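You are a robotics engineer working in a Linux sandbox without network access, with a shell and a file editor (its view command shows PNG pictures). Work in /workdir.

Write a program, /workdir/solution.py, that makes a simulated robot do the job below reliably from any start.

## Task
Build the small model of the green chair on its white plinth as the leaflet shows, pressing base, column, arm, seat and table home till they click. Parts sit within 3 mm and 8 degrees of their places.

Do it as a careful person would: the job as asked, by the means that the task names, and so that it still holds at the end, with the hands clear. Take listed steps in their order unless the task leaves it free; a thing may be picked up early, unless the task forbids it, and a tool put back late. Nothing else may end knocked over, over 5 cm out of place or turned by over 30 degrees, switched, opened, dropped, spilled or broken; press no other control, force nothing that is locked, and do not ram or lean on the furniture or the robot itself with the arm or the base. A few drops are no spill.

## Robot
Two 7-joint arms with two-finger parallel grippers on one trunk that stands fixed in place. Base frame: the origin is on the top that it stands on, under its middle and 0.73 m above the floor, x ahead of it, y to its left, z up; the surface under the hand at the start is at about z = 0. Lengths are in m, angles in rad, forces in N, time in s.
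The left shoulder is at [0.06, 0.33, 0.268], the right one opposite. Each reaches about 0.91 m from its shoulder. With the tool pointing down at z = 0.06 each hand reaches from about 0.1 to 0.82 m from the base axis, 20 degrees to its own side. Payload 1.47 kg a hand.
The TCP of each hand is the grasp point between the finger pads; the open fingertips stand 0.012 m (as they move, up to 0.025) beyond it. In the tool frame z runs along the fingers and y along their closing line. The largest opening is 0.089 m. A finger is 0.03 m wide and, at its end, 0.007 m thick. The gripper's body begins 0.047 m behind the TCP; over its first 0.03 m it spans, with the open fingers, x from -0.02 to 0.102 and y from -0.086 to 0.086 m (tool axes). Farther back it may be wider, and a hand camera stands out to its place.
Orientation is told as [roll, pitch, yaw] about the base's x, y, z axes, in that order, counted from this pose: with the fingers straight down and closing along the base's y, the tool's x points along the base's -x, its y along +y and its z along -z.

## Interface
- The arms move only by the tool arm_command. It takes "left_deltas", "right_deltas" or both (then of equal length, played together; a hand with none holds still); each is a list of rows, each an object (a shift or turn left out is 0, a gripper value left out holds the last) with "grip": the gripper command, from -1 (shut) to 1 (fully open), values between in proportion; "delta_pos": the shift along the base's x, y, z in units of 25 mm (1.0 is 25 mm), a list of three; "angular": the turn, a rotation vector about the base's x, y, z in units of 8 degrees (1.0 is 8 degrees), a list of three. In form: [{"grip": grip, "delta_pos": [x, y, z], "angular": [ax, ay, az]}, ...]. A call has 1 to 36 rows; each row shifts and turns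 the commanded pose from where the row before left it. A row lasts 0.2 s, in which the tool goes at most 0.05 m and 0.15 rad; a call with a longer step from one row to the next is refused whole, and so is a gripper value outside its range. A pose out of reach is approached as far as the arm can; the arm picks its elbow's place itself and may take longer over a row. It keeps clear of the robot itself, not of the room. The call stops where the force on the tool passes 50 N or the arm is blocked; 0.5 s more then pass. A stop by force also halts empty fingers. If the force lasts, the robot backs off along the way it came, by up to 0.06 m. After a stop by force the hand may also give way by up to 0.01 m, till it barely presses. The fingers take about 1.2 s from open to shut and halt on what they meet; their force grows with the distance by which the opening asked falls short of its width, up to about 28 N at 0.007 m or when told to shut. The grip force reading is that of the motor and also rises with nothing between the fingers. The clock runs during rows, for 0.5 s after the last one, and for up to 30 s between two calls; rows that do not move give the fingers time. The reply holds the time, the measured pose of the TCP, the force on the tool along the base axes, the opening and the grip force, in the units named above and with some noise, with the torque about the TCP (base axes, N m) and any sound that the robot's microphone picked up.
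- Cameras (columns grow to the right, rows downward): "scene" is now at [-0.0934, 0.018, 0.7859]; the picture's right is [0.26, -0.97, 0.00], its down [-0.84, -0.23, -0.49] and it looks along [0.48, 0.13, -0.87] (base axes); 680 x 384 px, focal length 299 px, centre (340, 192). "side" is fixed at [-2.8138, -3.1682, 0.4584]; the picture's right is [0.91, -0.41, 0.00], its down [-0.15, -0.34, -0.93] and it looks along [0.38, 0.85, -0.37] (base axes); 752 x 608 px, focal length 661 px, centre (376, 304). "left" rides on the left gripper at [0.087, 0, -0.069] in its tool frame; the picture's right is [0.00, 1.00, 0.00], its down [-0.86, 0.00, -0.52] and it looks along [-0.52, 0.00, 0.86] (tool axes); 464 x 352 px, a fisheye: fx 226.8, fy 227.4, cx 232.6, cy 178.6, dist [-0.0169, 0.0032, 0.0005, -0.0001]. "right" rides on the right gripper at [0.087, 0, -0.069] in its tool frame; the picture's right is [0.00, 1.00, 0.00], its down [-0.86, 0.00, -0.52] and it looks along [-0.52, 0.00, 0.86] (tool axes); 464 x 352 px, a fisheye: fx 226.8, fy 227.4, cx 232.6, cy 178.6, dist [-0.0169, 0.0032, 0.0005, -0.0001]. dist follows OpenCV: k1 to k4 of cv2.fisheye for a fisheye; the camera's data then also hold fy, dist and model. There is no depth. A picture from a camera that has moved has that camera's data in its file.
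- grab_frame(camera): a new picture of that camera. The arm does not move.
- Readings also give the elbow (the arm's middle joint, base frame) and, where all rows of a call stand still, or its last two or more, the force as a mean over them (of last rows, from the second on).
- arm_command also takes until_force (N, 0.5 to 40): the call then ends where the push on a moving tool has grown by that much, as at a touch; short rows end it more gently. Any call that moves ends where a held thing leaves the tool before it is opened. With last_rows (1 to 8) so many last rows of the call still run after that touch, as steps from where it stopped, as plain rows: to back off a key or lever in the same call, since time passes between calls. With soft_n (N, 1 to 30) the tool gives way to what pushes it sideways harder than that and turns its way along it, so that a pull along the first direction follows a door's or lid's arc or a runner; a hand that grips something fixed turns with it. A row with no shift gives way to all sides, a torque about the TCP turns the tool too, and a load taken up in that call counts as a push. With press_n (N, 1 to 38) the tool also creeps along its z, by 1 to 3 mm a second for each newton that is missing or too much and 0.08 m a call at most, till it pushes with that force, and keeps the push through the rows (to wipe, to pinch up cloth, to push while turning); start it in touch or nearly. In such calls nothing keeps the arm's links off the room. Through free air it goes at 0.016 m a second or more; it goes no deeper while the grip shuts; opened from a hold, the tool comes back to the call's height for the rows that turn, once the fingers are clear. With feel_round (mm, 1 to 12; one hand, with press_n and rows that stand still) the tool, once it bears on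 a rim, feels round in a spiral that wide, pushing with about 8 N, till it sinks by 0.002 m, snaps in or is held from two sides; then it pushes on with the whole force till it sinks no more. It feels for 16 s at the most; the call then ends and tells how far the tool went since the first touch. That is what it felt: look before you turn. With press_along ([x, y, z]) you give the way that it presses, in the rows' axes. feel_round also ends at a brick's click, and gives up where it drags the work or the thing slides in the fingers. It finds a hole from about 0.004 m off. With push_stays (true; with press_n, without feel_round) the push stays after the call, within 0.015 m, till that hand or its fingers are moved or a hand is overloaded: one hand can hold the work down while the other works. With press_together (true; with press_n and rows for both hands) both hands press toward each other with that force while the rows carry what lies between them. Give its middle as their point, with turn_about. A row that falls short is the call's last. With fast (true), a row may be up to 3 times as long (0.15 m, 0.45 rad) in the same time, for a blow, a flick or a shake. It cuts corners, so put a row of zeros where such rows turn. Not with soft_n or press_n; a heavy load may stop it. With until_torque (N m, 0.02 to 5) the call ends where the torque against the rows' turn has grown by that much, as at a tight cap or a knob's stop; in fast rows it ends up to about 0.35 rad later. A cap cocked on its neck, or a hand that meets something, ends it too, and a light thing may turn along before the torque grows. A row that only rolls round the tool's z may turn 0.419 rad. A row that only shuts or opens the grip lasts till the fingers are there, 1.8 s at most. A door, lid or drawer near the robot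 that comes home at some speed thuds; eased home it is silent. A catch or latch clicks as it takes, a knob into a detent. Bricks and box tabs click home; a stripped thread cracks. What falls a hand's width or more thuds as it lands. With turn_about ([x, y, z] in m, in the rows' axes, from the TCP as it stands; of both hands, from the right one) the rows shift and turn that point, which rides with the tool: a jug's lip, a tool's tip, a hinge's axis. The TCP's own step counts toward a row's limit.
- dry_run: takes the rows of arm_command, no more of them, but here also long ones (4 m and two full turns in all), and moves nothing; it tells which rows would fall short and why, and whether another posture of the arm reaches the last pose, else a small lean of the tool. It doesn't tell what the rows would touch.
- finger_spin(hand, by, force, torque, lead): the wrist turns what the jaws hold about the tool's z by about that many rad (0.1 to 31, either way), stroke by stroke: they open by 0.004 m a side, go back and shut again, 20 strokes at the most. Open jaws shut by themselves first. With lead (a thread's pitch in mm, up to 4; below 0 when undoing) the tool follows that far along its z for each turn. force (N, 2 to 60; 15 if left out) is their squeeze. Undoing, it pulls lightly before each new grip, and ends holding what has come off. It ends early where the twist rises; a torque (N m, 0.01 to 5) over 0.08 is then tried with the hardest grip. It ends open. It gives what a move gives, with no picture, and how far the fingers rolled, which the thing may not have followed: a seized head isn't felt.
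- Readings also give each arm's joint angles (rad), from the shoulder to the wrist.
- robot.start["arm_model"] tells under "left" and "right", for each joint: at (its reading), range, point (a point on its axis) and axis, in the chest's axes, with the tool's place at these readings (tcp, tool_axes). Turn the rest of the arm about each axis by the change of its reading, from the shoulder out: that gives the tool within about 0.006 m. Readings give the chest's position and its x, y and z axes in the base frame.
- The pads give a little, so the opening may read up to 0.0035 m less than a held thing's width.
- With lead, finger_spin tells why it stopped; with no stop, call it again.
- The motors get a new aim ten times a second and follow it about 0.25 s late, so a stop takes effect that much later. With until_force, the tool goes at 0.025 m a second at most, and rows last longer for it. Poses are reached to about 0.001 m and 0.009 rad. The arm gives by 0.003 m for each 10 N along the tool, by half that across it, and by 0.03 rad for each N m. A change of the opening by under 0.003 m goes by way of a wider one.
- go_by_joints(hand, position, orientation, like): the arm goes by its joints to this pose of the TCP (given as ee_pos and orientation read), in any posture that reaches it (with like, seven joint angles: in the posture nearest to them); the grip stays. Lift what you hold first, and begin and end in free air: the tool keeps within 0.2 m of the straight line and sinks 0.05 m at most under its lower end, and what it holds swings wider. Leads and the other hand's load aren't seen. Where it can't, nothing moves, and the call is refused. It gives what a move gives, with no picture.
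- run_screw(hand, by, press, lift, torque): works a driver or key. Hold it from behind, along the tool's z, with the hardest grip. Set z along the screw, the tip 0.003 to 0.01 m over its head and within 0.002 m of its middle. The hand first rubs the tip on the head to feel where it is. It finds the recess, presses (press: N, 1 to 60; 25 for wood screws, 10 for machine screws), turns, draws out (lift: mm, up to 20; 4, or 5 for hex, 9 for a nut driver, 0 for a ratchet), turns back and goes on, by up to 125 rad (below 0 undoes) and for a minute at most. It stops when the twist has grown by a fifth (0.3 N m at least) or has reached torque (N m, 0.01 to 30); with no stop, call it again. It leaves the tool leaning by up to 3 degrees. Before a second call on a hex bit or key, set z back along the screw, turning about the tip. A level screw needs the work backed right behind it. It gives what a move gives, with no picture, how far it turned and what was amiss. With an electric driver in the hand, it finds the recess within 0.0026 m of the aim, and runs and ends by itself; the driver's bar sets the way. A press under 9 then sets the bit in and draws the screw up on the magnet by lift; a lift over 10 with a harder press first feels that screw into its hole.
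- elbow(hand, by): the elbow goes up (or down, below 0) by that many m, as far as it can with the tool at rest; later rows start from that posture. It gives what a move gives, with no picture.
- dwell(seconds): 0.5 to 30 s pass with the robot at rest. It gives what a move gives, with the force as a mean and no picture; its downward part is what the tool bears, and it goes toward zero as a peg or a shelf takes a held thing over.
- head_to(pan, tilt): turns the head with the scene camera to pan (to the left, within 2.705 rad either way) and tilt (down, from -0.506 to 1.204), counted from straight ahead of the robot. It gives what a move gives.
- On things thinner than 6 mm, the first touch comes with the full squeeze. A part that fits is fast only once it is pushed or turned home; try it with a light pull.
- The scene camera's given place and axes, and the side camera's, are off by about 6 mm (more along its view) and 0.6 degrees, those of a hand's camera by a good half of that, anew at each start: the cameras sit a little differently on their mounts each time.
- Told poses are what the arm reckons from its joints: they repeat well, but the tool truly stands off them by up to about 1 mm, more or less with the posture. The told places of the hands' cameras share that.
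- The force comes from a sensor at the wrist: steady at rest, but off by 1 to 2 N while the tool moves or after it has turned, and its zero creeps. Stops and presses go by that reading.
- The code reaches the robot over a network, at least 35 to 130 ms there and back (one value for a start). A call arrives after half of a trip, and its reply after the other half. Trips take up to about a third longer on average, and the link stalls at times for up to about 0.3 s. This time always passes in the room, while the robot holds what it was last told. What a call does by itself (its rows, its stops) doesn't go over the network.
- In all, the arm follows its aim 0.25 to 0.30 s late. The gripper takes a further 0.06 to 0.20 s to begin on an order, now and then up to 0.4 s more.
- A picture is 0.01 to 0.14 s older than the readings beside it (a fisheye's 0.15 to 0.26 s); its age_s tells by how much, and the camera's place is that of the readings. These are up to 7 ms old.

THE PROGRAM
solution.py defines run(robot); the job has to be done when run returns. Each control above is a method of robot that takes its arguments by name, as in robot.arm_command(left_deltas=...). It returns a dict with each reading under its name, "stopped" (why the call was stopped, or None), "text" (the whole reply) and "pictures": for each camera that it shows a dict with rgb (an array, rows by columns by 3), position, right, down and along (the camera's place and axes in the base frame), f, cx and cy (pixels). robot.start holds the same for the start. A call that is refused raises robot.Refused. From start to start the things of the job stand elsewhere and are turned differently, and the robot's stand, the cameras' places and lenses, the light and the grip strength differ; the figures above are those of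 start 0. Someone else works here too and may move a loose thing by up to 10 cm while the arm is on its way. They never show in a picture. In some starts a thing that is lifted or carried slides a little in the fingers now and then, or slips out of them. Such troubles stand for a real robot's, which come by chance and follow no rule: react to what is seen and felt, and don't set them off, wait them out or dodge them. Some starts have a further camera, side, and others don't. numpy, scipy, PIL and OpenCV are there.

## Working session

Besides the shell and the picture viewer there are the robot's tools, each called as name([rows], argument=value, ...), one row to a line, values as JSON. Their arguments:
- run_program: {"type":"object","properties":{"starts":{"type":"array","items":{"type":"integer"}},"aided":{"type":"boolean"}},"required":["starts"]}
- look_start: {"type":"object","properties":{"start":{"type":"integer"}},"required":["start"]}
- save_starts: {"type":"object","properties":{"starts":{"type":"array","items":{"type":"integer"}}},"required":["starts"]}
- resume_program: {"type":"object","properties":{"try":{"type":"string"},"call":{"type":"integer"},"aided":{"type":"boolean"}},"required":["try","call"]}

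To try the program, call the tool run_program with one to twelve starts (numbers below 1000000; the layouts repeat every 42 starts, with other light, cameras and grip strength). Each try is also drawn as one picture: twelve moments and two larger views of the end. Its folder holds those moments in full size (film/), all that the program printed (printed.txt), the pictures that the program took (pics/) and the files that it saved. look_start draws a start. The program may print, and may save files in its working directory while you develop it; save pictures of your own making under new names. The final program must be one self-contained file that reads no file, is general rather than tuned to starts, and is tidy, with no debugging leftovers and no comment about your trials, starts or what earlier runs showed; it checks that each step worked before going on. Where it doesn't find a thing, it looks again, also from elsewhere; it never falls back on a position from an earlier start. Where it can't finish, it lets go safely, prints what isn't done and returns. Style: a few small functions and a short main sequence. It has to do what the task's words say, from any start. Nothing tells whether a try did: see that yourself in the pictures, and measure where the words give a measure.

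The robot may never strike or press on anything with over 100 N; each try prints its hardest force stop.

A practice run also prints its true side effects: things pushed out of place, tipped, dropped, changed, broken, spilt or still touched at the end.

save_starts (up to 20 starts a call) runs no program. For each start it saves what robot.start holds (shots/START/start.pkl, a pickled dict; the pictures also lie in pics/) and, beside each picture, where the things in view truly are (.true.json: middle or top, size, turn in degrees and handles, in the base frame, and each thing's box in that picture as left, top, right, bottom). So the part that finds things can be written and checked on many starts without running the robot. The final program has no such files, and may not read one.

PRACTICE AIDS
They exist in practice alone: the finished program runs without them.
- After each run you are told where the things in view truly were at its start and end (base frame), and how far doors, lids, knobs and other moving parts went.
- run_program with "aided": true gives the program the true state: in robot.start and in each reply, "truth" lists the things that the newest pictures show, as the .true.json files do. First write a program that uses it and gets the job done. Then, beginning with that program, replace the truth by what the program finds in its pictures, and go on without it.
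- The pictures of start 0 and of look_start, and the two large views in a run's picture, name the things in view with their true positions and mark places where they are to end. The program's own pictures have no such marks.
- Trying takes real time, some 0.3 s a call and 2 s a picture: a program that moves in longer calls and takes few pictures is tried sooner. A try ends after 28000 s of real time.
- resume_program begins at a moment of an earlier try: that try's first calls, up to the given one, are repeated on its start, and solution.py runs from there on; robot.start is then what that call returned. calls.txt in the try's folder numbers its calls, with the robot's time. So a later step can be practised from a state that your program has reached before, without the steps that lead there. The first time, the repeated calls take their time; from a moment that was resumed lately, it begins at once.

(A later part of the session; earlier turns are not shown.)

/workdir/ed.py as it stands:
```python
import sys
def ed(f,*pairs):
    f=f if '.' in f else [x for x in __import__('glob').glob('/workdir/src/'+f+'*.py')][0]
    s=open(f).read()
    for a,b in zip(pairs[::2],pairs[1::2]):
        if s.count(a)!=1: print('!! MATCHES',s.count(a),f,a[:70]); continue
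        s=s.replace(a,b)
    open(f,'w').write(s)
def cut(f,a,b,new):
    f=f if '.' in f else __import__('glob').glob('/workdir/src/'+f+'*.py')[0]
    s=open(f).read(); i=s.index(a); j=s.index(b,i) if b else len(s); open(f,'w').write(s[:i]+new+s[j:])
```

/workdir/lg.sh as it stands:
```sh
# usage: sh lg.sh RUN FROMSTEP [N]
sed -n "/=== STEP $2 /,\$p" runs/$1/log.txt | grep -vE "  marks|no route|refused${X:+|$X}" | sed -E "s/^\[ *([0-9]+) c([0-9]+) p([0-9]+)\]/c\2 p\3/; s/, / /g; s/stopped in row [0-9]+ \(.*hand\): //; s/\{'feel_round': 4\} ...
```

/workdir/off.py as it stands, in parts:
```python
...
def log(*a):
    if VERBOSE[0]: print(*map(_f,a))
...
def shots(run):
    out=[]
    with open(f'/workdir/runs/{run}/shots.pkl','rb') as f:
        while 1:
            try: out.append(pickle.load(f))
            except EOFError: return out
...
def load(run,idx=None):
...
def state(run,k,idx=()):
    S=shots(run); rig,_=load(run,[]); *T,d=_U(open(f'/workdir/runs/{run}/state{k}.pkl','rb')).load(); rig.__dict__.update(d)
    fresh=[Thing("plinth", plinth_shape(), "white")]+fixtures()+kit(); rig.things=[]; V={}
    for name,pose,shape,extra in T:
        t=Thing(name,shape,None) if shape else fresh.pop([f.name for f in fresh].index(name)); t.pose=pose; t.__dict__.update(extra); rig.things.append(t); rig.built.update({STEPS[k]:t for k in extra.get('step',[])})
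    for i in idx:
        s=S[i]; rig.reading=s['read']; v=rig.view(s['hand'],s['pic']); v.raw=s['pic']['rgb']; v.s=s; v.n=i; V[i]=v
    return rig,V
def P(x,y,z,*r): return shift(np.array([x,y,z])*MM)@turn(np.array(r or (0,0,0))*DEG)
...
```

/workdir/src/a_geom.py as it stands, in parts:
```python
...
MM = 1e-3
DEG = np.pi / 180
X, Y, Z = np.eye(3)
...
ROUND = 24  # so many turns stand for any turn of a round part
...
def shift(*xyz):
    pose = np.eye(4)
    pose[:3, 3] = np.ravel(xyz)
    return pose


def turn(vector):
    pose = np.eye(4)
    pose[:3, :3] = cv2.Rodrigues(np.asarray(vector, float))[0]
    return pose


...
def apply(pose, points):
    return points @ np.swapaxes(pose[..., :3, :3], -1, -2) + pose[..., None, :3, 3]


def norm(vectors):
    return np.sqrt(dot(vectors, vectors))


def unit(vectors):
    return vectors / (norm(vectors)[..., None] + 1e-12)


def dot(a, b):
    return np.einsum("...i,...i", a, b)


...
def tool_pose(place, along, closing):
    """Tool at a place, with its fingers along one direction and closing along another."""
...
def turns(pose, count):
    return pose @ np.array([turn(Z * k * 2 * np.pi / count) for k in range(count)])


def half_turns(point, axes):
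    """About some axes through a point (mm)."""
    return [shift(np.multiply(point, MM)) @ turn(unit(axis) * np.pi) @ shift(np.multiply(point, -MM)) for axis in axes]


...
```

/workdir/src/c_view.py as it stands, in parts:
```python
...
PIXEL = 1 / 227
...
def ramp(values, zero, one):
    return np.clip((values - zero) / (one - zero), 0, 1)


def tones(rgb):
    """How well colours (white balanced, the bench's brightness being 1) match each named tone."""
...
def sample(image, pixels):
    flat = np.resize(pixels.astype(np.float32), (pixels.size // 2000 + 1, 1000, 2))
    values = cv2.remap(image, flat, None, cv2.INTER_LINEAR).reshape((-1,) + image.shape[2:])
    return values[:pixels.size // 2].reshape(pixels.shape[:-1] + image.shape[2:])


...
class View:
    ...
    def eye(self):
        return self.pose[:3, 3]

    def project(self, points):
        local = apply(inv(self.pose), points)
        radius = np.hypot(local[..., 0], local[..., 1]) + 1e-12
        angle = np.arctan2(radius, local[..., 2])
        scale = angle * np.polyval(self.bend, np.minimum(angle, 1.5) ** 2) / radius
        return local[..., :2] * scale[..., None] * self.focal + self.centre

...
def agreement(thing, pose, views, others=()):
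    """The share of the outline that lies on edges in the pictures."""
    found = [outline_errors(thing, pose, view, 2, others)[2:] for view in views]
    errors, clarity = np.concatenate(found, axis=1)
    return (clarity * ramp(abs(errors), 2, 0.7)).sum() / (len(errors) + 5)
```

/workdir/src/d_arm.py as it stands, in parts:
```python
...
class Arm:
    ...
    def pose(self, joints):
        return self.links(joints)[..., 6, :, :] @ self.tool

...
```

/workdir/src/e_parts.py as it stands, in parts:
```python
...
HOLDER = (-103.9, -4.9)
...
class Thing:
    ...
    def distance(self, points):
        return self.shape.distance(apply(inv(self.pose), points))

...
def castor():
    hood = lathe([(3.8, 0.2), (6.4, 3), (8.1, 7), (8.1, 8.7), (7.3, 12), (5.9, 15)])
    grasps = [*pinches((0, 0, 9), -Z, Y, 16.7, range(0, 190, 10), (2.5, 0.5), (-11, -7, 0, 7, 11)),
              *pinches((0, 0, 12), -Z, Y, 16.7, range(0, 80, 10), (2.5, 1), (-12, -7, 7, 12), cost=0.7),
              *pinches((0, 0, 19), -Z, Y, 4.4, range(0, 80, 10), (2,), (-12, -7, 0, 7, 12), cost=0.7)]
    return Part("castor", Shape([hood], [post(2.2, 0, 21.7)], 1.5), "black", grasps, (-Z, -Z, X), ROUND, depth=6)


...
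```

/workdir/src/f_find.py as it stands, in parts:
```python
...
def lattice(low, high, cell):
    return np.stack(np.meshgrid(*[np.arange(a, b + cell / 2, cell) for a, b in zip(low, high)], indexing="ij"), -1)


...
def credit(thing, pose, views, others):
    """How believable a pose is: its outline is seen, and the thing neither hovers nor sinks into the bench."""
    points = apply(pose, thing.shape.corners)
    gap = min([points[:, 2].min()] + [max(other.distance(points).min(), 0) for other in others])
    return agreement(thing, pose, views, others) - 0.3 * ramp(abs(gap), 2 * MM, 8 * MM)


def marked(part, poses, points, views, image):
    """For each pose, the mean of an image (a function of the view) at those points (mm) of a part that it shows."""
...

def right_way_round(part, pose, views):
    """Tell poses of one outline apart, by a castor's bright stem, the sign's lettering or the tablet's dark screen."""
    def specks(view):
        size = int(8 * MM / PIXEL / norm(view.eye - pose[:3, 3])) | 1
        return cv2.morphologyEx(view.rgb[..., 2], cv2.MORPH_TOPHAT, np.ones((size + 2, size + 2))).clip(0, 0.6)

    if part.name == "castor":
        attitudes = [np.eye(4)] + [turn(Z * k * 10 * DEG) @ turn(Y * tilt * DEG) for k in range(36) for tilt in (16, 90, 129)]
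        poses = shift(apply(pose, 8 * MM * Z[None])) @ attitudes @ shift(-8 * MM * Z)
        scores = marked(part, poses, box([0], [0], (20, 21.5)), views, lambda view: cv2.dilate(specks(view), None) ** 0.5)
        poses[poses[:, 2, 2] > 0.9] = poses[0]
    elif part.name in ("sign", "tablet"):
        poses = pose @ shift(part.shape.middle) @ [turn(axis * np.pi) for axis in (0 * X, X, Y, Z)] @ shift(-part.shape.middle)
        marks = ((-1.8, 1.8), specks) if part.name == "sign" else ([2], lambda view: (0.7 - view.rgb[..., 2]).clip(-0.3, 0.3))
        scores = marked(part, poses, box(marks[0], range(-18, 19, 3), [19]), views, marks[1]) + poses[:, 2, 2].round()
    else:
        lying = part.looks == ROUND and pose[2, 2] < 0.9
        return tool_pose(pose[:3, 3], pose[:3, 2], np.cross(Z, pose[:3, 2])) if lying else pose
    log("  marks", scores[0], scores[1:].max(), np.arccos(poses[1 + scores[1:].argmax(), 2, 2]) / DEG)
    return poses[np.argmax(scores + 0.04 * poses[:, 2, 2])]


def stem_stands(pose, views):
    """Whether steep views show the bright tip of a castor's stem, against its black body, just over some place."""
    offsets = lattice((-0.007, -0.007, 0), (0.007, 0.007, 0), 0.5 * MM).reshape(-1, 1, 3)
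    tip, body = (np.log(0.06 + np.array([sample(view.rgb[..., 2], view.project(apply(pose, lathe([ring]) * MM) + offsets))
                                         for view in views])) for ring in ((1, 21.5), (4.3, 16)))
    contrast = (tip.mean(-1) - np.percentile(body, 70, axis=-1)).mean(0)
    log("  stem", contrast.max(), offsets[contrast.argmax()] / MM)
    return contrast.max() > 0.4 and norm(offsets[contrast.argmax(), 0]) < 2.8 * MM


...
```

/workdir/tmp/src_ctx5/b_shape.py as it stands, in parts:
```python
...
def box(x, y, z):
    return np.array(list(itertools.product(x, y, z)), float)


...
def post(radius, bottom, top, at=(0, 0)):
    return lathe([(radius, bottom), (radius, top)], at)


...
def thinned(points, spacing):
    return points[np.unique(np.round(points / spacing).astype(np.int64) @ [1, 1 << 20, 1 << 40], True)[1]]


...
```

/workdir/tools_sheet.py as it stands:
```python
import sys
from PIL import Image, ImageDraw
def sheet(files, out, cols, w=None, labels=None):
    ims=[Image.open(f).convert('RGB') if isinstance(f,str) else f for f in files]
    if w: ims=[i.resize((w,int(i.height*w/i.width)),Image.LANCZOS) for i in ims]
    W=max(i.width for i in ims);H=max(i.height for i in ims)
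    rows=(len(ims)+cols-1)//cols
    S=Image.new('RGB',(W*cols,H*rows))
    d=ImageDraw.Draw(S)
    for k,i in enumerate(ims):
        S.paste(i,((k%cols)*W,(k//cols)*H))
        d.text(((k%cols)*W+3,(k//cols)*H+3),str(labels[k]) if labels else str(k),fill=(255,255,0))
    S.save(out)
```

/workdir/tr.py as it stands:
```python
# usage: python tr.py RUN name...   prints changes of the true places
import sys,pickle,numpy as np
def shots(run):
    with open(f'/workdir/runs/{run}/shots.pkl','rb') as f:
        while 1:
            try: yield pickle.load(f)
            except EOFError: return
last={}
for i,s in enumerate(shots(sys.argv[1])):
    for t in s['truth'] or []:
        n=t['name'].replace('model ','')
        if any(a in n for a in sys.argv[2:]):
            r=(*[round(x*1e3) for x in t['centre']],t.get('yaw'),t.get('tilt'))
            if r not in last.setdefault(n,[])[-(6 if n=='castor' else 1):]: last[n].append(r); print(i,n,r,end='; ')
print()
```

```bash
cd /workdir && X="sits|vs truth|=== STEP [34]" W=135 sh lg.sh 042_start4 1 200 | grep -vE "^c[0-9]+ p[0-9]+ (seat|table|star|tablet|bottle|swing|column)" | sed -n '1,70p'; python tr.py 042_start4 castor | tr ';' '\n' | grep -vE ", 27, " | sed 's/ castor//; s/, / /g' | tr '\n' ';'
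```

```text
c159 p42 === STEP 1 castor cpu 112.1
c172 p45 castor 0.49 0.60 <[187.6 -8.0 0.6] [0.2 3.2 -2.4]>
c172 p45 move castor True 0.38 right take 0.16 10° leave 0.21 10° 0 <[3.8 0.0 30.7] [179.3 -0.0 -15.7]> <[487.3 102.8 16.0] [-0.0 0.0 5
c178 p46 pregrasp 0.81 [-0.9 -0.1 -0.1] t0/0
c181 p46 width 0.01 0.01
c193 p48 in hand 0.43 0.55 <[1.4 -0.0 0.4] [0.1 0.2 0.0]>
c195 p48 lowered [0.67 0.44 3.50] [0.7 0.6 0.1]
c196 p48 pressed 2 F [1.67 1.44 0.80] [1.3 -0.5 2.4] None
c202 p49   stem 0.91 [[1.5 1.5 0.0]]
c202 p49 === STEP 2 castor cpu 125.3
c216 p52 castor 0.45 0.90 <[162.1 316.2 -0.2] [-1.4 3.1 3.7]>
c216 p52 move castor True 1.44 right take 0.32 30° leave 0.12 30° -0.00 <[17.3 0.0 35.0] [173.9 -0.0 -46.6]> <[432.2 179.0 16.0] [0.0 0
c223 p53 pregrasp 0.78 [-0.3 -0.6 -0.2] t0/0
c226 p53 width 0.00 0.00
c238 p56 in hand 0.28 0.68 <[-3.0 0.7 1.3] [0.1 -1.6 -0.0]>
c240 p56 lowered [0.49 0.07 4.28] [0.1 0.1 -0.1]
c241 p56 FAILED the castor slipped out of the fingers
c308 p76 castor 0.36 0.89 <[191.9 222.1 9.8] [-5.9 110.9 -98.7]>
c308 p76 castor 0.28 0.87 <[145.2 39.4 0.1] [6.4 15.6 77.2]>
c308 p76 castor 0.37 0.86 <[177.1 84.6 0.6] [13.3 -21.9 77.4]>
c308 p76 castor 0.36 0.79 <[432.8 171.9 18.2] [-28.3 -64.2 -106.9]>
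c308 p76 FAILED the castor is nowhere to be seen
c317 p79 castor 0.59 0.56 <[425.1 180.6 18.6] [90.9 -6.3 145.4]>
c317 p79 move castor False 4.03 left take 0.43 0° leave 0.81 0° 0 <[0.0 0.0 33.0] [180.0 -0.0 0.0]> <[614.6 388.7 -0.0] [-0.0 0.0 48.4]
c323 p80 pregrasp 0.37 [-2.0 -0.5 -4.1] t0/0
c326 p80 width 0.01 0.01
c332 p81 in hand 0.15 0.68 <[-2.4 -0.2 1.0] [-0.1 -0.1 -0.0]>
c333 p81 FAILED the castor slipped out of the fingers
c350 p84 castor 0.54 0.76 <[149.6 38.5 -0.2] [-7.6 -11.8 6.7]>
c350 p84 move castor True 0.72 right take 0.49 10° leave 0.22 10° 0 <[3.8 0.0 30.7] [179.3 -0.0 -15.7]> <[432.2 179.0 16.0] [-0.0 0.0 5
c357 p85 pregrasp 0.87 [-0.1 -0.4 -0.2] t0/0
c360 p85 width 0.01 0.01
c364 p86 in hand 0.39 0.59 <[0.7 -0.1 -0.2] [-0.0 0.4 0.0]>
c366 p86 lowered [1.40 0.99 -0.12] [0.6 0.9 0.8]
c372 p87   stem 1.08 [[-0.0 1.0 0.0]]
c388 p90 castor 0.60 0.83 <[195.9 215.8 -0.1] [6.6 2.9 8.4]>
c388 p90 move castor True 0.96 right take 0.70 10° leave 0.23 10° 0 <[3.8 0.0 30.7] [179.3 -0.0 -15.7]> <[342.7 150.1 16.0] [-0.0 0.0 2
c395 p91 pregrasp 0.78 [-0.5 -0.2 -0.2] t0/0
c398 p91 width 0.01 0.01
c403 p92 in hand 0.49 0.54 <[1.4 -0.2 -0.1] [-0.2 -2.6 0.0]>
c405 p92 lowered [0.64 -0.05 2.42] [1.9 1.0 1.0]
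c411 p93   stem 1.24 [[1.0 -0.0 0.0]]
c427 p96 castor 0.59 0.80 <[175.2 81.1 0.1] [-1.5 5.3 -5.4]>
c427 p96 move castor True 0.47 right take 0.05 10° leave 0.23 10° 0 <[3.8 0.0 30.7] [179.3 -0.0 -15.7]> <[342.5 56.1 16.0] [0.0 0.0 119
c434 p97 pregrasp 0.84 [-1.0 -0.7 -0.1] t0/0
c437 p97 width 0.01 0.01
c445 p99 in hand 0.58 0.58 <[-0.0 -0.1 -0.3] [-0.0 -1.7 -0.0]>
c447 p99 lowered [1.07 -0.09 2.71] [0.5 0.3 0.4]
c448 p99 pressed 2 F [3.07 0.70 0.21] [-0.1 -0.3 0.0] sank
c454 p100   stem 0.84 [[3.0 1.5 0.0]]
c462 p102   stem 0.81 [[1.5 1.0 0.0]]
c462 p102 === STEP 5 castor cpu 202.5
c482 p105 castor 0.20 0.87 <[644.4 382.5 5.4] [10.6 -70.2 86.8]>
c482 p105 move castor True 0.93 left take 0.70 10° leave -0.07 10° -0.00 <[4.2 0.0 32.6] [179.3 -0.0 -15.7]> <[431.8 26.8 16.0] [-0.0 0
c494 p106 pregrasp 0.80 [-3.0 0.2 2.9] t0/130
c497 p106 width 0.01 0.01
c513 p109 in hand 0.19 0.68 <[0.2 -0.3 2.1] [-0.0 1.1 0.0]>
c515 p109 lowered [1.14 -0.05 1.28] [0.7 -0.9 0.6]
c521 p110   stem 0.47 [[-1.0 -4.5 0.0]]
c529 p112   stem 0.37 [[-1.0 -3.0 0.0]]
c529 p112 FAILED the castor does not stay in its place
c542 p115 castor 0.60 0.52 <[437.8 21.5 21.0] [-59.6 -46.1 0.2]>
c552 p118 castor 0.69 0.61 <[437.6 32.0 22.6] [-39.0 -87.0 128.6]>
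c552 p118 move castor False 3.29 left take 0.16 0° leave 0.76 0° 0 <[0.0 0.0 31.0] [180.0 -0.0 0.0]> <[569.9 370.1 -0.0] [0.0 0.0 86.6]
c557 p119 pregrasp 0.58 [0.1 -2.1 3.9] t0/129
c560 p119 width 0.01 0.01
c567 p120 in hand 0.59 0.69 <[-0.2 -0.1 -0.3] [-0.1 3.5 -0.0]>
c569 p120 lowered [0.51 1.00 0.39] [-0.1 0.1 0.4]
c590 p123 castor 0.55 0.91 <[566.3 377.7 14.9] [103.0 -95.7 54.1]>
c590 p123 move castor False 11.93 left take 1.03 9° leave 2.87 33° 0.00 <[20.8 0.0 -3.0] [90.0 -0.0 -155.9]> <[407.7 -266.3 8.1] [-117.
2 (148 40 11 103.0 0); 2 (189 -8 11 1.0 0); 2 (177 82 11 -169.0 0); 2 (163 317 11 166.0 0); 2 (197 215 11 49.0 0); 5 strip (239 104 7 -90.0 0); 46 (488 104 72 31.0 0); 52 (148 40 11 103.0 0); 53 (433 177 69 -74.0 1); 54 (177 82 11 -169.0 0); 56 (197 215 11 49.0 0); 80 (616 389 59 -83.0 0); 81 (644 376 8 -140.0 130); 82 (148 40 11 103.0 0); 83 (177 82 11 -169.0 0); 85 (432 179 73 147.0 0); 85 (197 215 11 49.0 0); 86 (644 376 8 -140.0 130); 91 (343 151 72 93.0 0); 92 (177 82 11 -169.0 0); 97 (342 57 73 -64.0 0); 103 (644 376 8 -140.0 130); 107 (432 28 68 10.0 129); 109 (433 28 24 8.0 129); 119 (570 369 53 151.0 127); 120 (570 370 8 149.0 129); 124 (419 -263 57 -67.0 91); 125 (419 -265 8 -68.0 90); 129 (419 -264 8 -69.0 90); ;
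```

```bash
cd /workdir && cat > tmp/cas.py <<'E'
# collect castor close-up sets -> tmp/cas.pkl
import sys,re; sys.path.insert(0,'/workdir')
from off import *
import off
out=[]
for run in sorted(os.path.basename(p) for p in glob.glob('runs/04*')+glob.glob('runs/05*')):
    if not os.path.exists(f'runs/{run}/state0.pkl'): continue
    S=shots(run); rig,_=state(run,0); last=0
    for l in open(f'runs/{run}/log.txt'):
        m=re.match(r'\[ *\d+ c\d+ p(\d+)\] castor \S+ (\S+) <(\[.*?\]) (\[.*?\])>',l)
        if not m or int(m[1])<28: continue
        n=int(m[1]); pose=P(*eval(m[3]),*eval(m[4])); mid=apply(pose,[Z*.01])[0]
        idx=[i for i in range(n-4,n) if norm(np.array(S[i]['pic']['position'])-mid)<.28 and dot(unit(mid-S[i]['pic']['position']),np.array(S[i]['pic']['along']))>.96]
        tr=[t for i in list(range(n-1,n-5,-1))+[n] if i<len(S) for t in S[i]['truth'] or [] if t['name']=='model castor' and norm(t['centre']-mid)<.012]
        if not tr: tr=[t for i in range(n-1,0,-1) for t in S[i]['truth'] or [] if t['name']=='model castor' and norm(t['centre']-mid)<.006]
        if len(idx)>=3 and tr: out.append(dict(run=run,idx=idx,pose=pose,truth=tr[0])); print(len(out)-1,run[:3],run[9:],idx[0],(np.array(tr[0]['centre'])*1e3).round().astype(int),tr[0]['yaw'] if 'yaw' in tr[0] else tr[0].keys(),tr[0].get('tilt'),end='; ')
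pickle.dump(out,open('tmp/cas.pkl','wb'))
E
python tmp/cas.py | cut -c1-3000
```

```text
0 040 10 43 [151 -18  11] 165.0 0; 1 040 10 50 [489 104  27] 162.0 0; 2 040 10 59 [489 104  27] 162.0 0; 3 040 10 82 [489 104  27] 162.0 0; 4 040 10 84 [489 104  27] 162.0 0; 5 040 10 93 [489 104  27] 162.0 0; 6 040 10 116 [145  95  11] -154.0 0; 7 040 10 128 [489 105  27] -168.0 0; 8 040 10 136 [489 105  27] -168.0 0; 9 040 10 156 [489 105  27] -168.0 0; 10 040 10 195 [173 253  11] -65.0 0; 11 040 10 201 [489 105  27] -161.0 0; 12 040 10 210 [489 105  27] -161.0 0; 13 040 10 232 [186  87  11] -77.0 0; 14 040 25 48 [191 201  11] -42.0 0; 15 040 25 56 [201 264  11] 145.0 0; 16 040 25 68 [366  31  11] 36.0 0; 17 040 25 75 [344 201  27] 111.0 0; 18 040 25 84 [235 213  25] 63.0 21; 19 040 25 99 [184 -75  11] 119.0 0; 20 040 25 112 [345 202  27] 139.0 0; 21 040 25 120 [345 202  27] 139.0 0; 22 040 25 146 [345 202  27] 139.0 0; 23 040 25 154 [345 202  27] 139.0 0; 24 040 25 177 [345 202  27] 139.0 0; 25 040 25 179 [345 202  27] 139.0 0; 26 040 25 188 [345 202  27] 139.0 0; 27 040 25 211 [345 202  27] 139.0 0; 28 040 25 213 [345 202  27] 139.0 0; 29 040 25 222 [345 202  27] 139.0 0; 30 040 3 38 [153 170  11] 165.0 0; 31 040 3 46 [162 233  11] -28.0 0; 32 040 3 54 [205 299  11] -172.0 0; 33 040 3 62 [287 223  11] -30.0 0; 34 040 3 72 [221  84  11] -30.0 0; 35 040 3 76 [154 169  11] 166.0 0; 36 040 3 84 [221  84  11] -30.0 0; 37 040 3 87 [221  84  11] -30.0 0; 38 042 10 42 [145  95  11] -154.0 0; 39 042 10 48 [173 253  11] -65.0 0; 40 042 10 55 [151 -18  11] 165.0 0; 41 042 10 61 [186  87  11] -77.0 0; 42 042 10 67 [194 159   8] -96.0 90; 43 042 25 47 [191 201  11] -42.0 0; 44 042 25 55 [184 -75  11] 119.0 0; 45 042 25 63 [240 209  26] 68.0 0; 46 042 25 69 [201 264  11] 145.0 0; 47 042 25 76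 [341 102  28] -161.0 61; 48 042 25 79 [341 102  28] -161.0 61; 49 042 25 83 [341 102  28] -158.0 60; 50 042 25 89 [366  31  11] 36.0 0; 51 042 25 95 [124 -83  11] -91.0 0; 52 042 34 37 [194 106  11] 148.0 0; 53 042 34 43 [189  31  11] -160.0 0; 54 042 34 49 [149 108  11] 144.0 0; 55 042 34 55 [253 145  23] 46.0 0; 56 042 34 63 [200 171  11] 172.0 0; 57 042 4 42 [189  -8  11] 1.0 0; 58 042 4 49 [163 317  11] 166.0 0; 59 042 4 76 [434 180  27] -71.0 0; 60 042 4 81 [148  40  11] 103.0 0; 61 042 4 87 [197 215  11] 49.0 0; 62 042 4 93 [177  82  11] -169.0 0; 63 042 4 102 [644 376   8] -140.0 130; 64 042 4 111 [433  28  24] 8.0 129; 65 042 4 114 [433  28  24] 8.0 129; 66 042 4 119 [570 370   8] 149.0 129; 67 042 4 124 [ 419 -265    8] -68.0 90; 68 042 4 128 [ 419 -264    8] -69.0 90; 69 042 7 36 [225  27  25] -138.0 18; 70 042 7 42 [149 136  11] -76.0 0; 71 042 7 48 [276 126  11] -51.0 0; 72 042 7 56 [365 -21  11] 177.0 0; 73 042 7 63 [195 176  11] -162.0 0; 74 042 8 37 [196 -20  11] 1.0 0; 75 042 8 43 [ 172 -115   11] 131.0 0; 76 042 8 53 [239 148  25] 10.0 22; 77 042 8 61 [279   1  23] -113.0 0; 78 042 8 68 [397 225  11] 92.0 0; 79 042 8 70 [397 225  11] 92.0 0; 
```

```bash
cd /workdir && cat > tmp/cas2.py <<'E'
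import sys; sys.path.insert(0,'/workdir')
from off import *
import off
C=pickle.load(open('tmp/cas.pkl','rb')); off.shots=functools.lru_cache(1)(off.shots)
def case(k):
    c=C[k]; rig,V=state(c['run'],0,c['idx']); return c,rig,list(V.values())
def crop(v,m,size=130,half=.02):
    k=size/2/(half/PIXEL/norm(v.eye-m)); uv=v.project(m[None])[0]
    im=cv2.warpAffine(v.rgb,np.array([[k,0,size/2-k*uv[0]],[0,k,size/2-k*uv[1]]]),(size,size),flags=cv2.INTER_CUBIC)
    return Image.fromarray((255*(im/1.5).clip(0,1)**.7).astype(np.uint8)[::-1,::-1])
if __name__=='__main__':
    ims=[]
    for k in map(int,sys.argv[1:]):
        c,rig,V=case(k); ims+=[crop(v,np.array(c['truth']['centre'])) for v in V[-3:]]
    sheet(ims,'tmp/a.png',12)
E
python tmp/cas2.py 18 38 42 47 57 60 63 64 65 66 67 68 69 76 77 78
```

```text
(no output)
```

View /workdir/tmp/a.png

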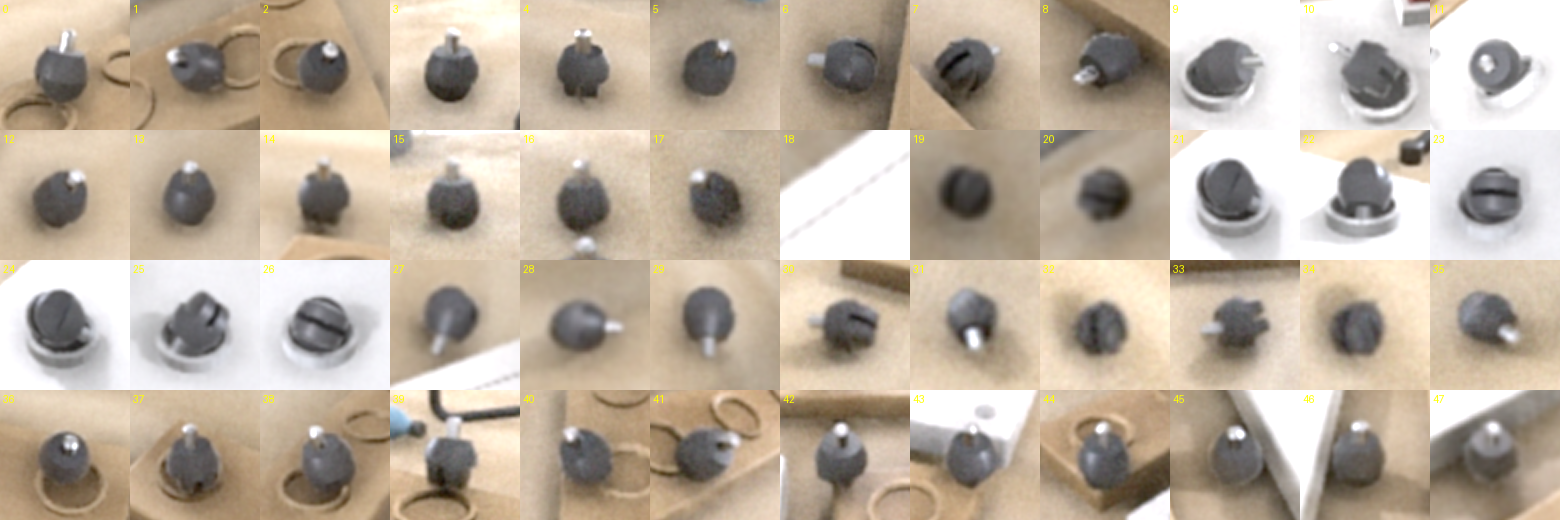

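```bash
cd /workdir && sed -n '/c59[0-9] p123/,$p' runs/042_start4/log.txt | grep -vE "POSTURE|no route" | sed 's/, / /g' | cut -c1-190 | head -24
python - <<'E'
from ed import *
cut('f','def right_way_round','def stem_stands','''def stem_direction(centre, views):
    """Which way a castor's stem, a bright ridge in the pictures, points from its round body, and how clearly."""
    ways = unit(thinned(unit(lattice(-np.ones(3), np.ones(3), 2 / 15).reshape(-1, 3)), 0.08))
    points, scores = centre + ways[:, None] * [[0.0095], [0.011], [0.0125]], 0.02 * ways[:, 2] - (ways[:, 2] < -0.72)
    for view in views:
        sight = unit(centre - view.eye)
        aside = unit(np.cross(ways, sight))[:, None] * 0.0045
        left, stem, right = (np.log(0.06 + sample(view.rgb[..., 2], view.project(points + k * aside))) for k in (-1, 0, 1))
        shown = sample(view.clear, view.project(points)) * (ways @ sight < 0.6)[:, None]
        scores += (shown * (np.clip(stem - np.maximum(left, right), 0, 0.5) - 0.08)).mean(1) / len(views)
    return unit(np.exp(scores / 0.02) @ ways), scores.max()


def right_way_round(part, pose, views):
    """Tell poses of much the same outline apart, by a castor's stem, the sign's lettering, the tablet's screen or the table's cup."""
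    def specks(view):
        size = int(8 * MM / PIXEL / norm(view.eye - pose[:3, 3])) | 1
        return cv2.morphologyEx(view.rgb[..., 2], cv2.MORPH_TOPHAT, np.ones((size + 2, size + 2))).clip(0, 0.6)

    if part.name == "castor":
        centre = apply(pose, 8 * MM * Z[None])[0]
        up = stem_direction(centre, views)[0]
        return tool_pose(centre, Z if up[2] > np.cos(14 * DEG) else up, np.cross(Z, up)) @ shift(-8 * MM * Z)
    if part.name == "table":
        poses = pose @ [np.eye(4), *part.twins]
        return poses[marked(part, poses, post(7, -1, 15, HOLDER), views, lambda view: tones(view.rgb)["dark"]).argmax()]
    if part.name in ("sign", "tablet"):
        poses = pose @ [np.eye(4), *half_turns(part.shape.middle / MM, [X, Y, Z])]
        sides, image = ((-1.8, 1.8), specks) if part.name == "sign" else ([2], lambda view: (0.7 - view.rgb[..., 2]).clip(-0.3, 0.3))
        return poses[np.argmax(marked(part, poses, box(sides, range(-18, 19, 3), [19]), views, image) + poses[:, 2, 2].round())]
    return tool_pose(pose[:3, 3], pose[:3, 2], np.cross(Z, pose[:3, 2])) if part.looks == ROUND and pose[2, 2] < 0.9 else pose


''')
E
cat > tmp/cas3.py <<'E'
from cas2 import *
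p=castor()
for k in [0,1,6,7,10,13,14,15,16,17,18,19,20,30,31,32,33,34]+list(range(38,len(C))):
    c,rig,V=case(k); ce=apply(c['pose'],8*MM*Z[None])[0]; d,s=stem_direction(ce,V)
    print('%d: t%d/%d %.2f'%(k,np.arccos(d[2])/DEG,c['truth']['tilt'],s),end=' | ')
E
python tmp/cas3.py
```

```text
[1960 c590 p123] castor 0.5526 0.9112 <[566.3 377.7 14.9] [103.0 -95.7 54.1]> 0.5699 0.8782 <[560.0 370.7 14.2] [27.1 116.9 22.8]>
[1960 c590 p123]   marks 0.2912 0.6835 129
[1986 c590 p123] move castor False 11.93 left take 1.038 9° leave 2.872 33° 0.004 <[20.8 0.0 -3.0] [90.0 -0.0 -155.9]> <[407.7 -266.3 8.1] [-117.5 -39.3 -123.7]>
[2005 c597 p124] pregrasp 0.777 [-2.7 -1.0 0.5] t128/129
[2009 c600 p124] width 0.0169 0.0167
[2022 c608 p125] in hand 0.2486 0.7538 <[-1.6 -0.3 -1.2] [-0.0 2.5 -0.0]>
[2022 c608 p125]    vs truth [-2.4 -0.1 -0.7] t87/91 parent [-0.197 0.104 0.113]
[2025 c610 p125] lowered [-0.13 0.619 0.783] [0.1 0.0 0.1]
[2045 c628 p128] castor 0.6691 0.7728 <[408.8 -267.8 7.4] [-119.1 -27.4 -127.5]> 0.4619 0.7482 <[418.0 -273.5 5.5] [-34.0 92.5 125.4]>
[2045 c628 p128]   marks 0.356 0.4143 0
[2046 c628 p128] move castor True 0.2194 left take 5.219e-06 0° leave 0.009984 0° -0.002 <[0.0 0.0 31.0] [0.0 180.0 0.0]> <[431.8 26.8 16.0] [-0.0 -0.0 -120.1]>
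[2057 c635 p129] pregrasp 0.784 [-2.3 -0.7 2.8] t0/90
[2061 c638 p129] width 0.0202 0.0167
[2064 c640 p129] FAILED the fingers did not close on the castor as they should
[2089 c658 p132] castor 0.5097 0.6468 <[418.2 -259.8 1.3] [28.4 -27.0 35.4]> 0.5355 0.5901 <[415.2 -263.1 -0.5] [9.4 5.4 -0.1]>
[2089 c658 p132]   marks 0.2613 0.3923 0
[2091 c658 p132] move castor True 0.02345 left take 6.423e-06 0° leave 0.009984 0° -0.002 <[0.0 0.0 31.0] [0.0 180.0 0.0]> <[431.8 26.8 16.0] [-0.0 -0.0 -120.1]>
[2101 c666 p133] pregrasp 0.7985 [-3.2 -0.6 2.8] t0/90
[2104 c669 p133] width 0.0194 0.0167
[2107 c671 p133] FAILED the fingers did not close on the castor as they should
[2110 c674 p133] END cpu 268.7
0: t36/0 0.12 | 1: t18/0 0.06 | 6: t51/0 0.11 | 7: t3/0 0.13 | 10: t25/0 0.13 | 13: t9/0 0.25 | 14: t29/0 0.12 | 15: t43/0 0.13 | 16: t11/0 0.12 | 17: t44/0 0.06 | 18: t21/21 0.32 | 19: t44/0 0.16 | 20: t39/0 0.12 | 30: t54/0 0.04 | 31: t40/0 0.10 | 32: t21/0 0.13 | 33: t9/0 0.29 | 34: t11/0 0.19 | 38: t19/0 0.13 | 39: t23/0 0.13 | 40: t7/0 0.19 | 41: t31/0 0.21 | 42: t84/90 0.30 | 43: t38/0 0.18 | 44: t20/0 0.17 | 45: t40/0 0.17 | 46: t41/0 0.08 | 47: t50/61 0.13 | 48: t57/61 0.18 | 49: t66/60 0.14 | 50: t42/0 0.10 | 51: t8/0 0.28 | 52: t31/0 0.14 | 53: t8/0 0.19 | 54: t21/0 0.09 | 55: t30/0 0.25 | 56: t17/0 0.17 | 57: t23/0 0.11 | 58: t35/0 0.11 | 59: t28/0 0.12 | 60: t42/0 0.10 | 61: t41/0 0.10 | 62: t15/0 0.12 | 63: t46/130 0.10 | 64: t37/129 0.15 | 65: t57/129 0.14 | 66: t123/129 0.28 | 67: t77/90 0.09 | 68: t25/90 0.16 | 69: t19/18 0.28 | 70: t9/0 0.21 | 71: t12/0 0.23 | 72: t50/0 0.10 | 73: t8/0 0.35 | 74: t24/0 0.19 | 75: t15/0 0.15 | 76: t42/22 0.25 | 77: t12/0 0.25 | 78: t9/0 0.26 | 79: t13/0 0.20 | 
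```

```bash
cd /workdir && cat > tmp/cas4.py <<'E'
from cas2 import *
ims=[]
for k in map(int,sys.argv[1:]):
    c,rig,V=case(k); ce=apply(c['pose'],8*MM*Z[None])[0]; tc=np.array(c['truth']['centre']); print(k,((ce-tc)*1e3).round(1),end=' ')
    for v in V[-3:]:
        im=np.array(crop(v,ce)); kk=130/2/(.02/PIXEL/norm(v.eye-ce)); q=65-(v.project(np.array([ce+Z*.0135]))[0]-v.project(ce[None])[0])*kk
        cv2.circle(im,q.round().astype(int),1,(255,0,0),-1); cv2.circle(im,(65,65),1,(0,255,0),-1); ims.append(Image.fromarray(im))
    for v in V[-3:]:
        size=int(7*MM/PIXEL/norm(v.eye-ce))|1
        m=cv2.morphologyEx(cv2.GaussianBlur(v.rgb@np.float32([-.6,0,1]),(0,0),.7),cv2.MORPH_TOPHAT,np.ones((size,size))); v.rgb=np.dstack([m*4]*3); ims.append(crop(v,ce))
sheet(ims,'tmp/a.png',12)
E
python tmp/cas4.py 6 15 30 46 58 60 64 66 67 68 47 72
```

```text
6 [-0.1 -0.9 -3.4] 15 [-0.2 -1.  -3.9] 30 [-0.4 -0.4 -3.1] 46 [ 0.3 -0.5 -2.9] 58 [-0.5 -0.6 -3.2] 60 [-0.1 -0.5 -3.4] 64 [ 0.1 -0.4 -1. ] 66 [-2.5  1.6  1.9] 67 [-2.5 -0.7 -0.3] 68 [-2.9 -0.3 -0.4] 47 [ 1.5  4.2 -3.7] 72 [-0.6  2.  -3.1] 
```

View /workdir/tmp/a.png

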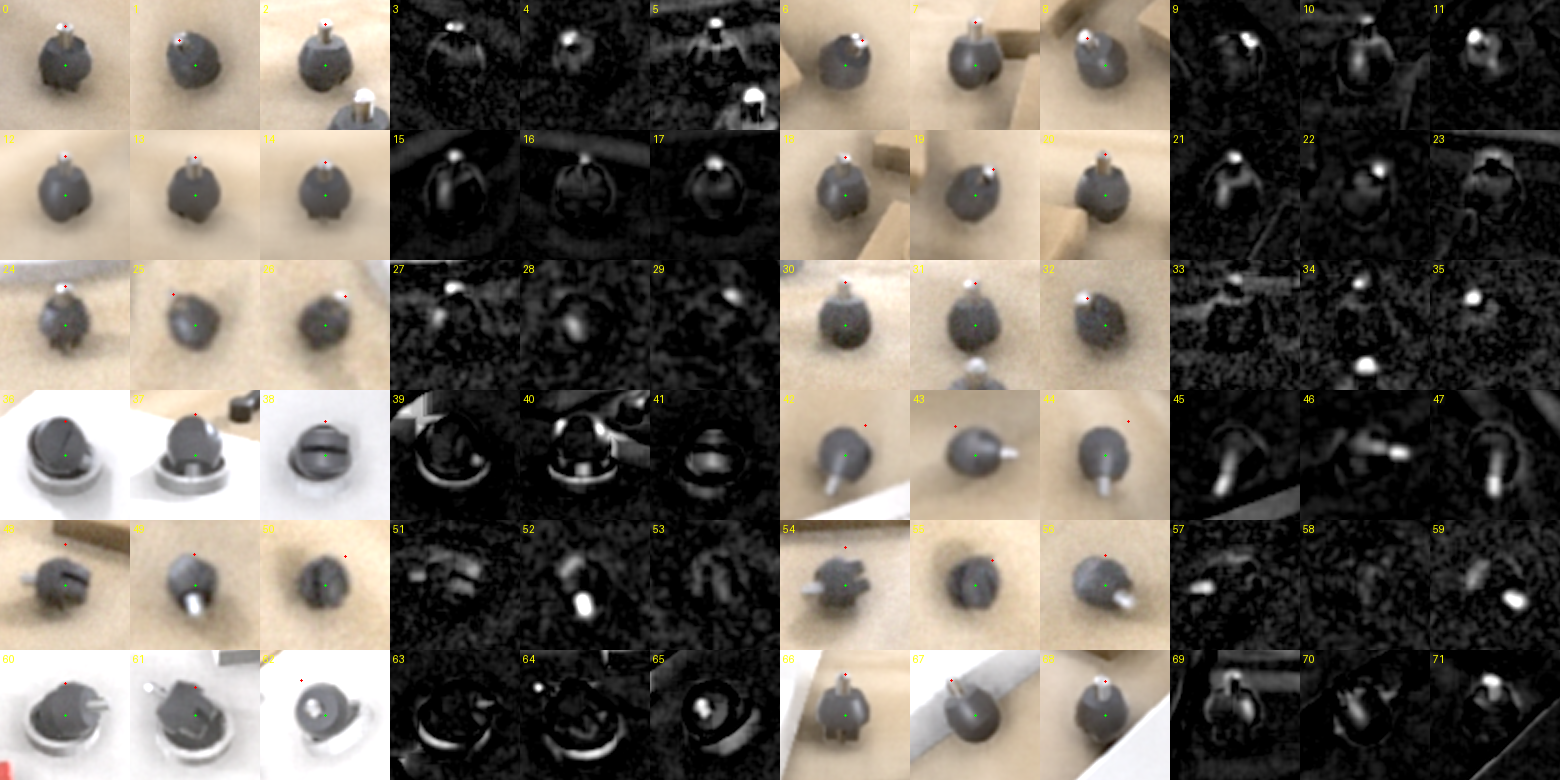

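```bash
cd /workdir && python - <<'E'
from ed import *
cut('f','def stem_direction','def right_way_round','''def specks(view, place, colour=(0, 0, 1)):
    """How much small spots near some place stand out from their surroundings in a mix of red, green and blue."""
    size = int(8 * MM / PIXEL / norm(view.eye - place)) | 1
    return cv2.morphologyEx(view.rgb @ np.float32(colour), cv2.MORPH_TOPHAT, np.ones((size + 2, size + 2)))


def stem_direction(centre, views):
    """Which way a castor's stem, paler than its body and bluer than wood, points from the body's centre."""
    ways = thinned(unit(lattice(-np.ones(3), np.ones(3), 2 / 15).reshape(-1, 3)), 0.06)
    ways = ways[ways[:, 2] > -0.72]
    scores = 0.02 * ways[:, 2]
    for view in views:
        image = cv2.GaussianBlur(specks(view, centre, (-0.6, 0, 1)).clip(0, 0.3), (0, 0), 1)
        shine = sample(image, view.project(centre + ways * 0.013)) ** 0.5
        scores += (shine - np.median(shine)) * (ways @ unit(centre - view.eye) < 0.7) / len(views)
    return unit(np.exp(scores / 0.01) @ ways), scores.max()


''')
ed('f','''    def specks(view):
        size = int(8 * MM / PIXEL / norm(view.eye - pose[:3, 3])) | 1
        return cv2.morphologyEx(view.rgb[..., 2], cv2.MORPH_TOPHAT, np.ones((size + 2, size + 2))).clip(0, 0.6)
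''','''    def print_on(view):
        return specks(view, pose[:3, 3]).clip(0, 0.6) if part.name == "sign" else (0.7 - view.rgb[..., 2]).clip(-0.3, 0.3)
''','''        sides, image = ((-1.8, 1.8), specks) if part.name == "sign" else ([2], lambda view: (0.7 - view.rgb[..., 2]).clip(-0.3, 0.3))
        return poses[np.argmax(marked(part, poses, box(sides, range(-18, 19, 3), [19]), views, image) + poses[:, 2, 2].round())]
''','''        marks = box((-1.8, 1.8) if part.name == "sign" else [2], range(-18, 19, 3), [19])
        return poses[np.argmax(marked(part, poses, marks, views, print_on) + poses[:, 2, 2].round())]
''')
E
python tmp/cas3.py
```

```text
0: t5/0 0.23 | 1: t27/0 0.23 | 6: t6/0 0.41 | 7: t26/0 0.26 | 10: t4/0 0.34 | 13: t6/0 0.40 | 14: t6/0 0.36 | 15: t6/0 0.38 | 16: t5/0 0.41 | 17: t12/0 0.27 | 18: t20/21 0.43 | 19: t4/0 0.28 | 20: t42/0 0.32 | 30: t4/0 0.39 | 31: t4/0 0.33 | 32: t5/0 0.34 | 33: t2/0 0.38 | 34: t6/0 0.41 | 38: t4/0 0.35 | 39: t4/0 0.35 | 40: t6/0 0.36 | 41: t3/0 0.38 | 42: t85/90 0.33 | 43: t5/0 0.36 | 44: t4/0 0.29 | 45: t6/0 0.39 | 46: t5/0 0.34 | 47: t49/61 0.25 | 48: t55/61 0.29 | 49: t35/60 0.30 | 50: t2/0 0.33 | 51: t5/0 0.43 | 52: t3/0 0.41 | 53: t4/0 0.46 | 54: t5/0 0.36 | 55: t5/0 0.40 | 56: t5/0 0.42 | 57: t1/0 0.38 | 58: t3/0 0.28 | 59: t6/0 0.35 | 60: t4/0 0.28 | 61: t0/0 0.32 | 62: t4/0 0.31 | 63: t29/130 0.16 | 64: t40/129 0.31 | 65: t58/129 0.28 | 66: t114/129 0.22 | 67: t66/90 0.17 | 68: t81/90 0.22 | 69: t18/18 0.41 | 70: t3/0 0.42 | 71: t2/0 0.37 | 72: t9/0 0.26 | 73: t1/0 0.41 | 74: t5/0 0.33 | 75: t2/0 0.35 | 76: t20/22 0.35 | 77: t10/0 0.31 | 78: t5/0 0.44 | 79: t3/0 0.43 | 
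```

```bash
cd /workdir && python - <<'E'
from ed import *
cut('f','def specks','def right_way_round','''def stem_direction(centre, views):
    """Which way a castor's stem points from its round body: a small spot, paler than that and bluer than wood."""
    ways = thinned(unit(lattice(-np.ones(3), np.ones(3), 2 / 15).reshape(-1, 3)), 0.06)
    scores = 0.02 * ways[:, 2] - (ways[:, 2] < -0.72)
    for view in views:
        image, half = view.rgb @ np.float32([-0.6, 0, 1]), round(5 * MM / PIXEL / norm(view.eye - centre))
        lines = [cv2.line(np.zeros([2 * half + 1] * 2, np.uint8), half - end, half + end, 1)
                 for end in (half * turns(np.eye(4), 16)[:8, :2, 0]).round().astype(int)]
        spots = image - np.max([cv2.morphologyEx(image, cv2.MORPH_OPEN, line) for line in lines], 0)
        shine = sample(cv2.GaussianBlur(spots.clip(0, 0.3), (0, 0), 1), view.project(centre + ways * 0.013)) ** 0.5
        scores += (shine - np.median(shine)) * (ways @ unit(centre - view.eye) < 0.7) / len(views)
    return unit(np.exp(scores / 0.01) @ ways), scores.max()


''')
ed('f','''        return specks(view, pose[:3, 3]).clip(0, 0.6) if part.name == "sign" else (0.7 - view.rgb[..., 2]).clip(-0.3, 0.3)
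''','''        blue, square = view.rgb[..., 2], np.ones([int(8 * MM / PIXEL / norm(view.eye - pose[:3, 3]) + 2) | 1] * 2)
        return cv2.morphologyEx(blue, cv2.MORPH_TOPHAT, square).clip(0, 0.6) if part.name == "sign" else -blue.clip(0.4, 1)
''')
E
python tmp/cas3.py
```

```text
0: t5/0 0.27 | 1: t45/0 0.19 | 6: t6/0 0.50 | 7: t38/0 0.25 | 10: t5/0 0.40 | 13: t4/0 0.43 | 14: t6/0 0.42 | 15: t6/0 0.45 | 16: t6/0 0.44 | 17: t12/0 0.22 | 18: t21/21 0.49 | 19: t3/0 0.32 | 20: t96/0 0.17 | 30: t4/0 0.41 | 31: t1/0 0.38 | 32: t5/0 0.42 | 33: t5/0 0.44 | 34: t6/0 0.49 | 38: t5/0 0.42 | 39: t5/0 0.40 | 40: t6/0 0.42 | 41: t4/0 0.48 | 42: t85/90 0.40 | 43: t6/0 0.40 | 44: t4/0 0.34 | 45: t6/0 0.37 | 46: t5/0 0.39 | 47: t98/61 0.17 | 48: t58/61 0.35 | 49: t62/60 0.21 | 50: t4/0 0.36 | 51: t5/0 0.48 | 52: t4/0 0.49 | 53: t5/0 0.52 | 54: t5/0 0.42 | 55: t6/0 0.47 | 56: t4/0 0.47 | 57: t2/0 0.43 | 58: t5/0 0.36 | 59: t25/0 0.14 | 60: t5/0 0.29 | 61: t1/0 0.37 | 62: t5/0 0.36 | 63: t30/130 0.10 | 64: t49/129 0.21 | 65: t65/129 0.15 | 66: t109/129 0.17 | 67: t75/90 0.21 | 68: t82/90 0.25 | 69: t20/18 0.51 | 70: t5/0 0.49 | 71: t3/0 0.49 | 72: t4/0 0.30 | 73: t1/0 0.47 | 74: t5/0 0.39 | 75: t2/0 0.39 | 76: t21/22 0.44 | 77: t5/0 0.36 | 78: t5/0 0.50 | 79: t4/0 0.50 | 
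```

```bash
cd /workdir && python - <<'E'
from ed import *
ed('f','''        up = stem_direction(centre, views)[0]
        return tool_pose(centre, Z if up[2] > np.cos(14 * DEG) else up, np.cross(Z, up)) @ shift(-8 * MM * Z)
''','''        stem = stem_direction(centre, views)
        tilt = np.interp(np.arccos(stem[2]) / DEG, (12, 14, 60, 72, 95, 105), (0, 14, 60, 90, 90, 129))  # as it can rest
        return shift(centre) @ turn(Z * np.arctan2(stem[1], stem[0])) @ turn(Y * tilt * DEG) @ shift(-8 * MM * Z)
''','return unit(np.exp(scores / 0.01) @ ways), scores.max()','return unit(np.exp(scores / 0.01) @ ways)',
'return contrast.max() > 0.4 and norm(offsets[contrast.argmax(), 0]) < 2.8 * MM','return contrast.max() > 0.55 and norm(offsets[contrast.argmax(), 0]) < 3.5 * MM',
'''    """How believable a pose is: its outline is seen, and the thing neither hovers nor sinks into the bench."""
    points = apply(pose, thing.shape.corners)
    gap = min([points[:, 2].min()] + [max(other.distance(points).min(), 0) for other in others])
    return agreement(thing, pose, views, others) - 0.3 * ramp(abs(gap), 2 * MM, 8 * MM)
''','''    """How believable a pose is: its outline is seen, and the thing neither hovers nor sinks into the bench or another."""
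    points = apply(pose, thing.shape.corners)
    gaps = np.min([other.distance(points) for other in others], 0)
    gap, sunk = min(points[:, 2].min(), max(gaps.min(), 0)), np.mean(gaps < 2 * MM)
    return agreement(thing, pose, views, others) - 0.3 * ramp(abs(gap), 2 * MM, 8 * MM) - 0.5 * ramp(sunk, 0.5, 0.7)
''')
E
for r in runs/04[02]*; do echo ${r#runs/} $(grep " plinth <" $r/log.txt | sed -E 's/.*plinth //; s/, / /g' | cut -d'>' -f1 | tr '\n' ' ') $(grep "  stem" $r/log.txt | sed -E 's/.*stem (....)[0-9]* ..(.*), 0.0.*/\1(\2)/; s/, /,/' | tr '\n' ' '); done
```

```text
040_start1 <[409.4 103.4 0.0] [0.0 0.0 -0.0] <[408.5 103.1 0.0] [0.0 0.0 -0.1]
040_start10 <[408.9 103.9 -0.0] [-0.0 0.0 -0.0] <[408.8 103.4 -0.0] [0.0 0.0 -0.1]
040_start25 <[408.8 153.2 -0.0] [-0.0 0.0 -0.1] <[408.8 152.8 -0.0] [-0.0 0.0 -0.1]
040_start3 <[408.6 204.3 -0.0] [0.0 0.0 0.0] <[408.2 204.9 -0.0] [-0.0 -0.0 0.0]
042_start1
042_start10 <[409.0 104.2 -0.0] [-0.0 0.0 0.0] <[409.2 103.6 -0.0] [-0.0 0.0 -0.0] 1.19(-0.0,-0.5) 0.96(0.5,-0.5) 1.24(-1.5,-1.0) 1.15(-0.0,-0.5)
042_start12
042_start14
042_start2
042_start25 <[408.8 153.4 -0.0] [-0.0 0.0 -0.1] <[409.2 153.1 -0.0] [-0.0 0.0 -0.1] 1.24(-0.5,-0.5) 1.11(-0.0,1.0) 1.15(-0.0,-0.5) 0.25(-3.5,3.5) 0.07(1.0,6.0) 1.21(-0.5,-0.0) 1.27(-0.5,-0.0) 1.19(-1.0,-1.0) 1.24(1.0,-2.0) 1.12(-0.0,-1.0) 0.92(-0.0,-1.0) 1.27(-0.5,-0.0)
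042_start26
042_start34 <[407.9 203.1 0.0] [-0.0 -0.0 -0.0] <[407.6 203.5 0.0] [-0.0 0.0 -0.2] 0.95(1.0,1.5) 1.31(-0.0,0.5) 1.22(0.5,-1.0) 1.21(-0.0,0.5) 1.07(1.5,1.0) 1.24(-0.5,-0.0) 1.33(-0.5,-0.0) 1.08(1.5,-0.5) 1.20(1.5,-0.5) 0.99(1.5,1.5)
042_start4 <[407.1 103.2 -0.0] [-0.0 0.0 -0.1] <[407.3 103.0 -0.0] [-0.0 0.0 -0.1] 0.91(1.5,1.5) 1.08(-0.0,1.0) 1.24(1.0,-0.0) 0.84(3.0,1.5) 0.81(1.5,1.0) 0.47(-1.0,-4.5) 0.37(-1.0,-3.0)
042_start40
042_start7 <[408.0 105.6 -0.0] [0.0 0.0 0.1] <[408.8 104.7 -0.0] [0.0 0.0 0.0] 1.37(1.0,-2.0) 1.28(-0.0,-1.0) 1.24(-0.0,-0.0) 1.02(1.0,0.5) 1.23(0.5,-1.5) 1.25(-1.0,-0.5) 1.32(-1.5,-0.0) 0.96(1.0,1.0) 1.34(-1.0,-0.5) 1.04(0.5,-0.5)
042_start8 <[409.8 102.6 0.0] [-0.0 0.0 -0.1] <[409.8 103.3 0.0] [-0.0 -0.0 -0.3] 1.10(-0.5,-0.5) 1.27(-2.5,-1.5) 0.85(-1.5,-0.5) 1.26(-1.0,-1.0) 0.96(-0.0,-0.5) 1.26(-0.5,-0.0) 1.31(-0.5,0.5) 1.23(-1.5,-0.0) 1.19(-2.0,-0.5) 1.29(-0.0,-0.0) 1.15(-0.0,1.0)
```

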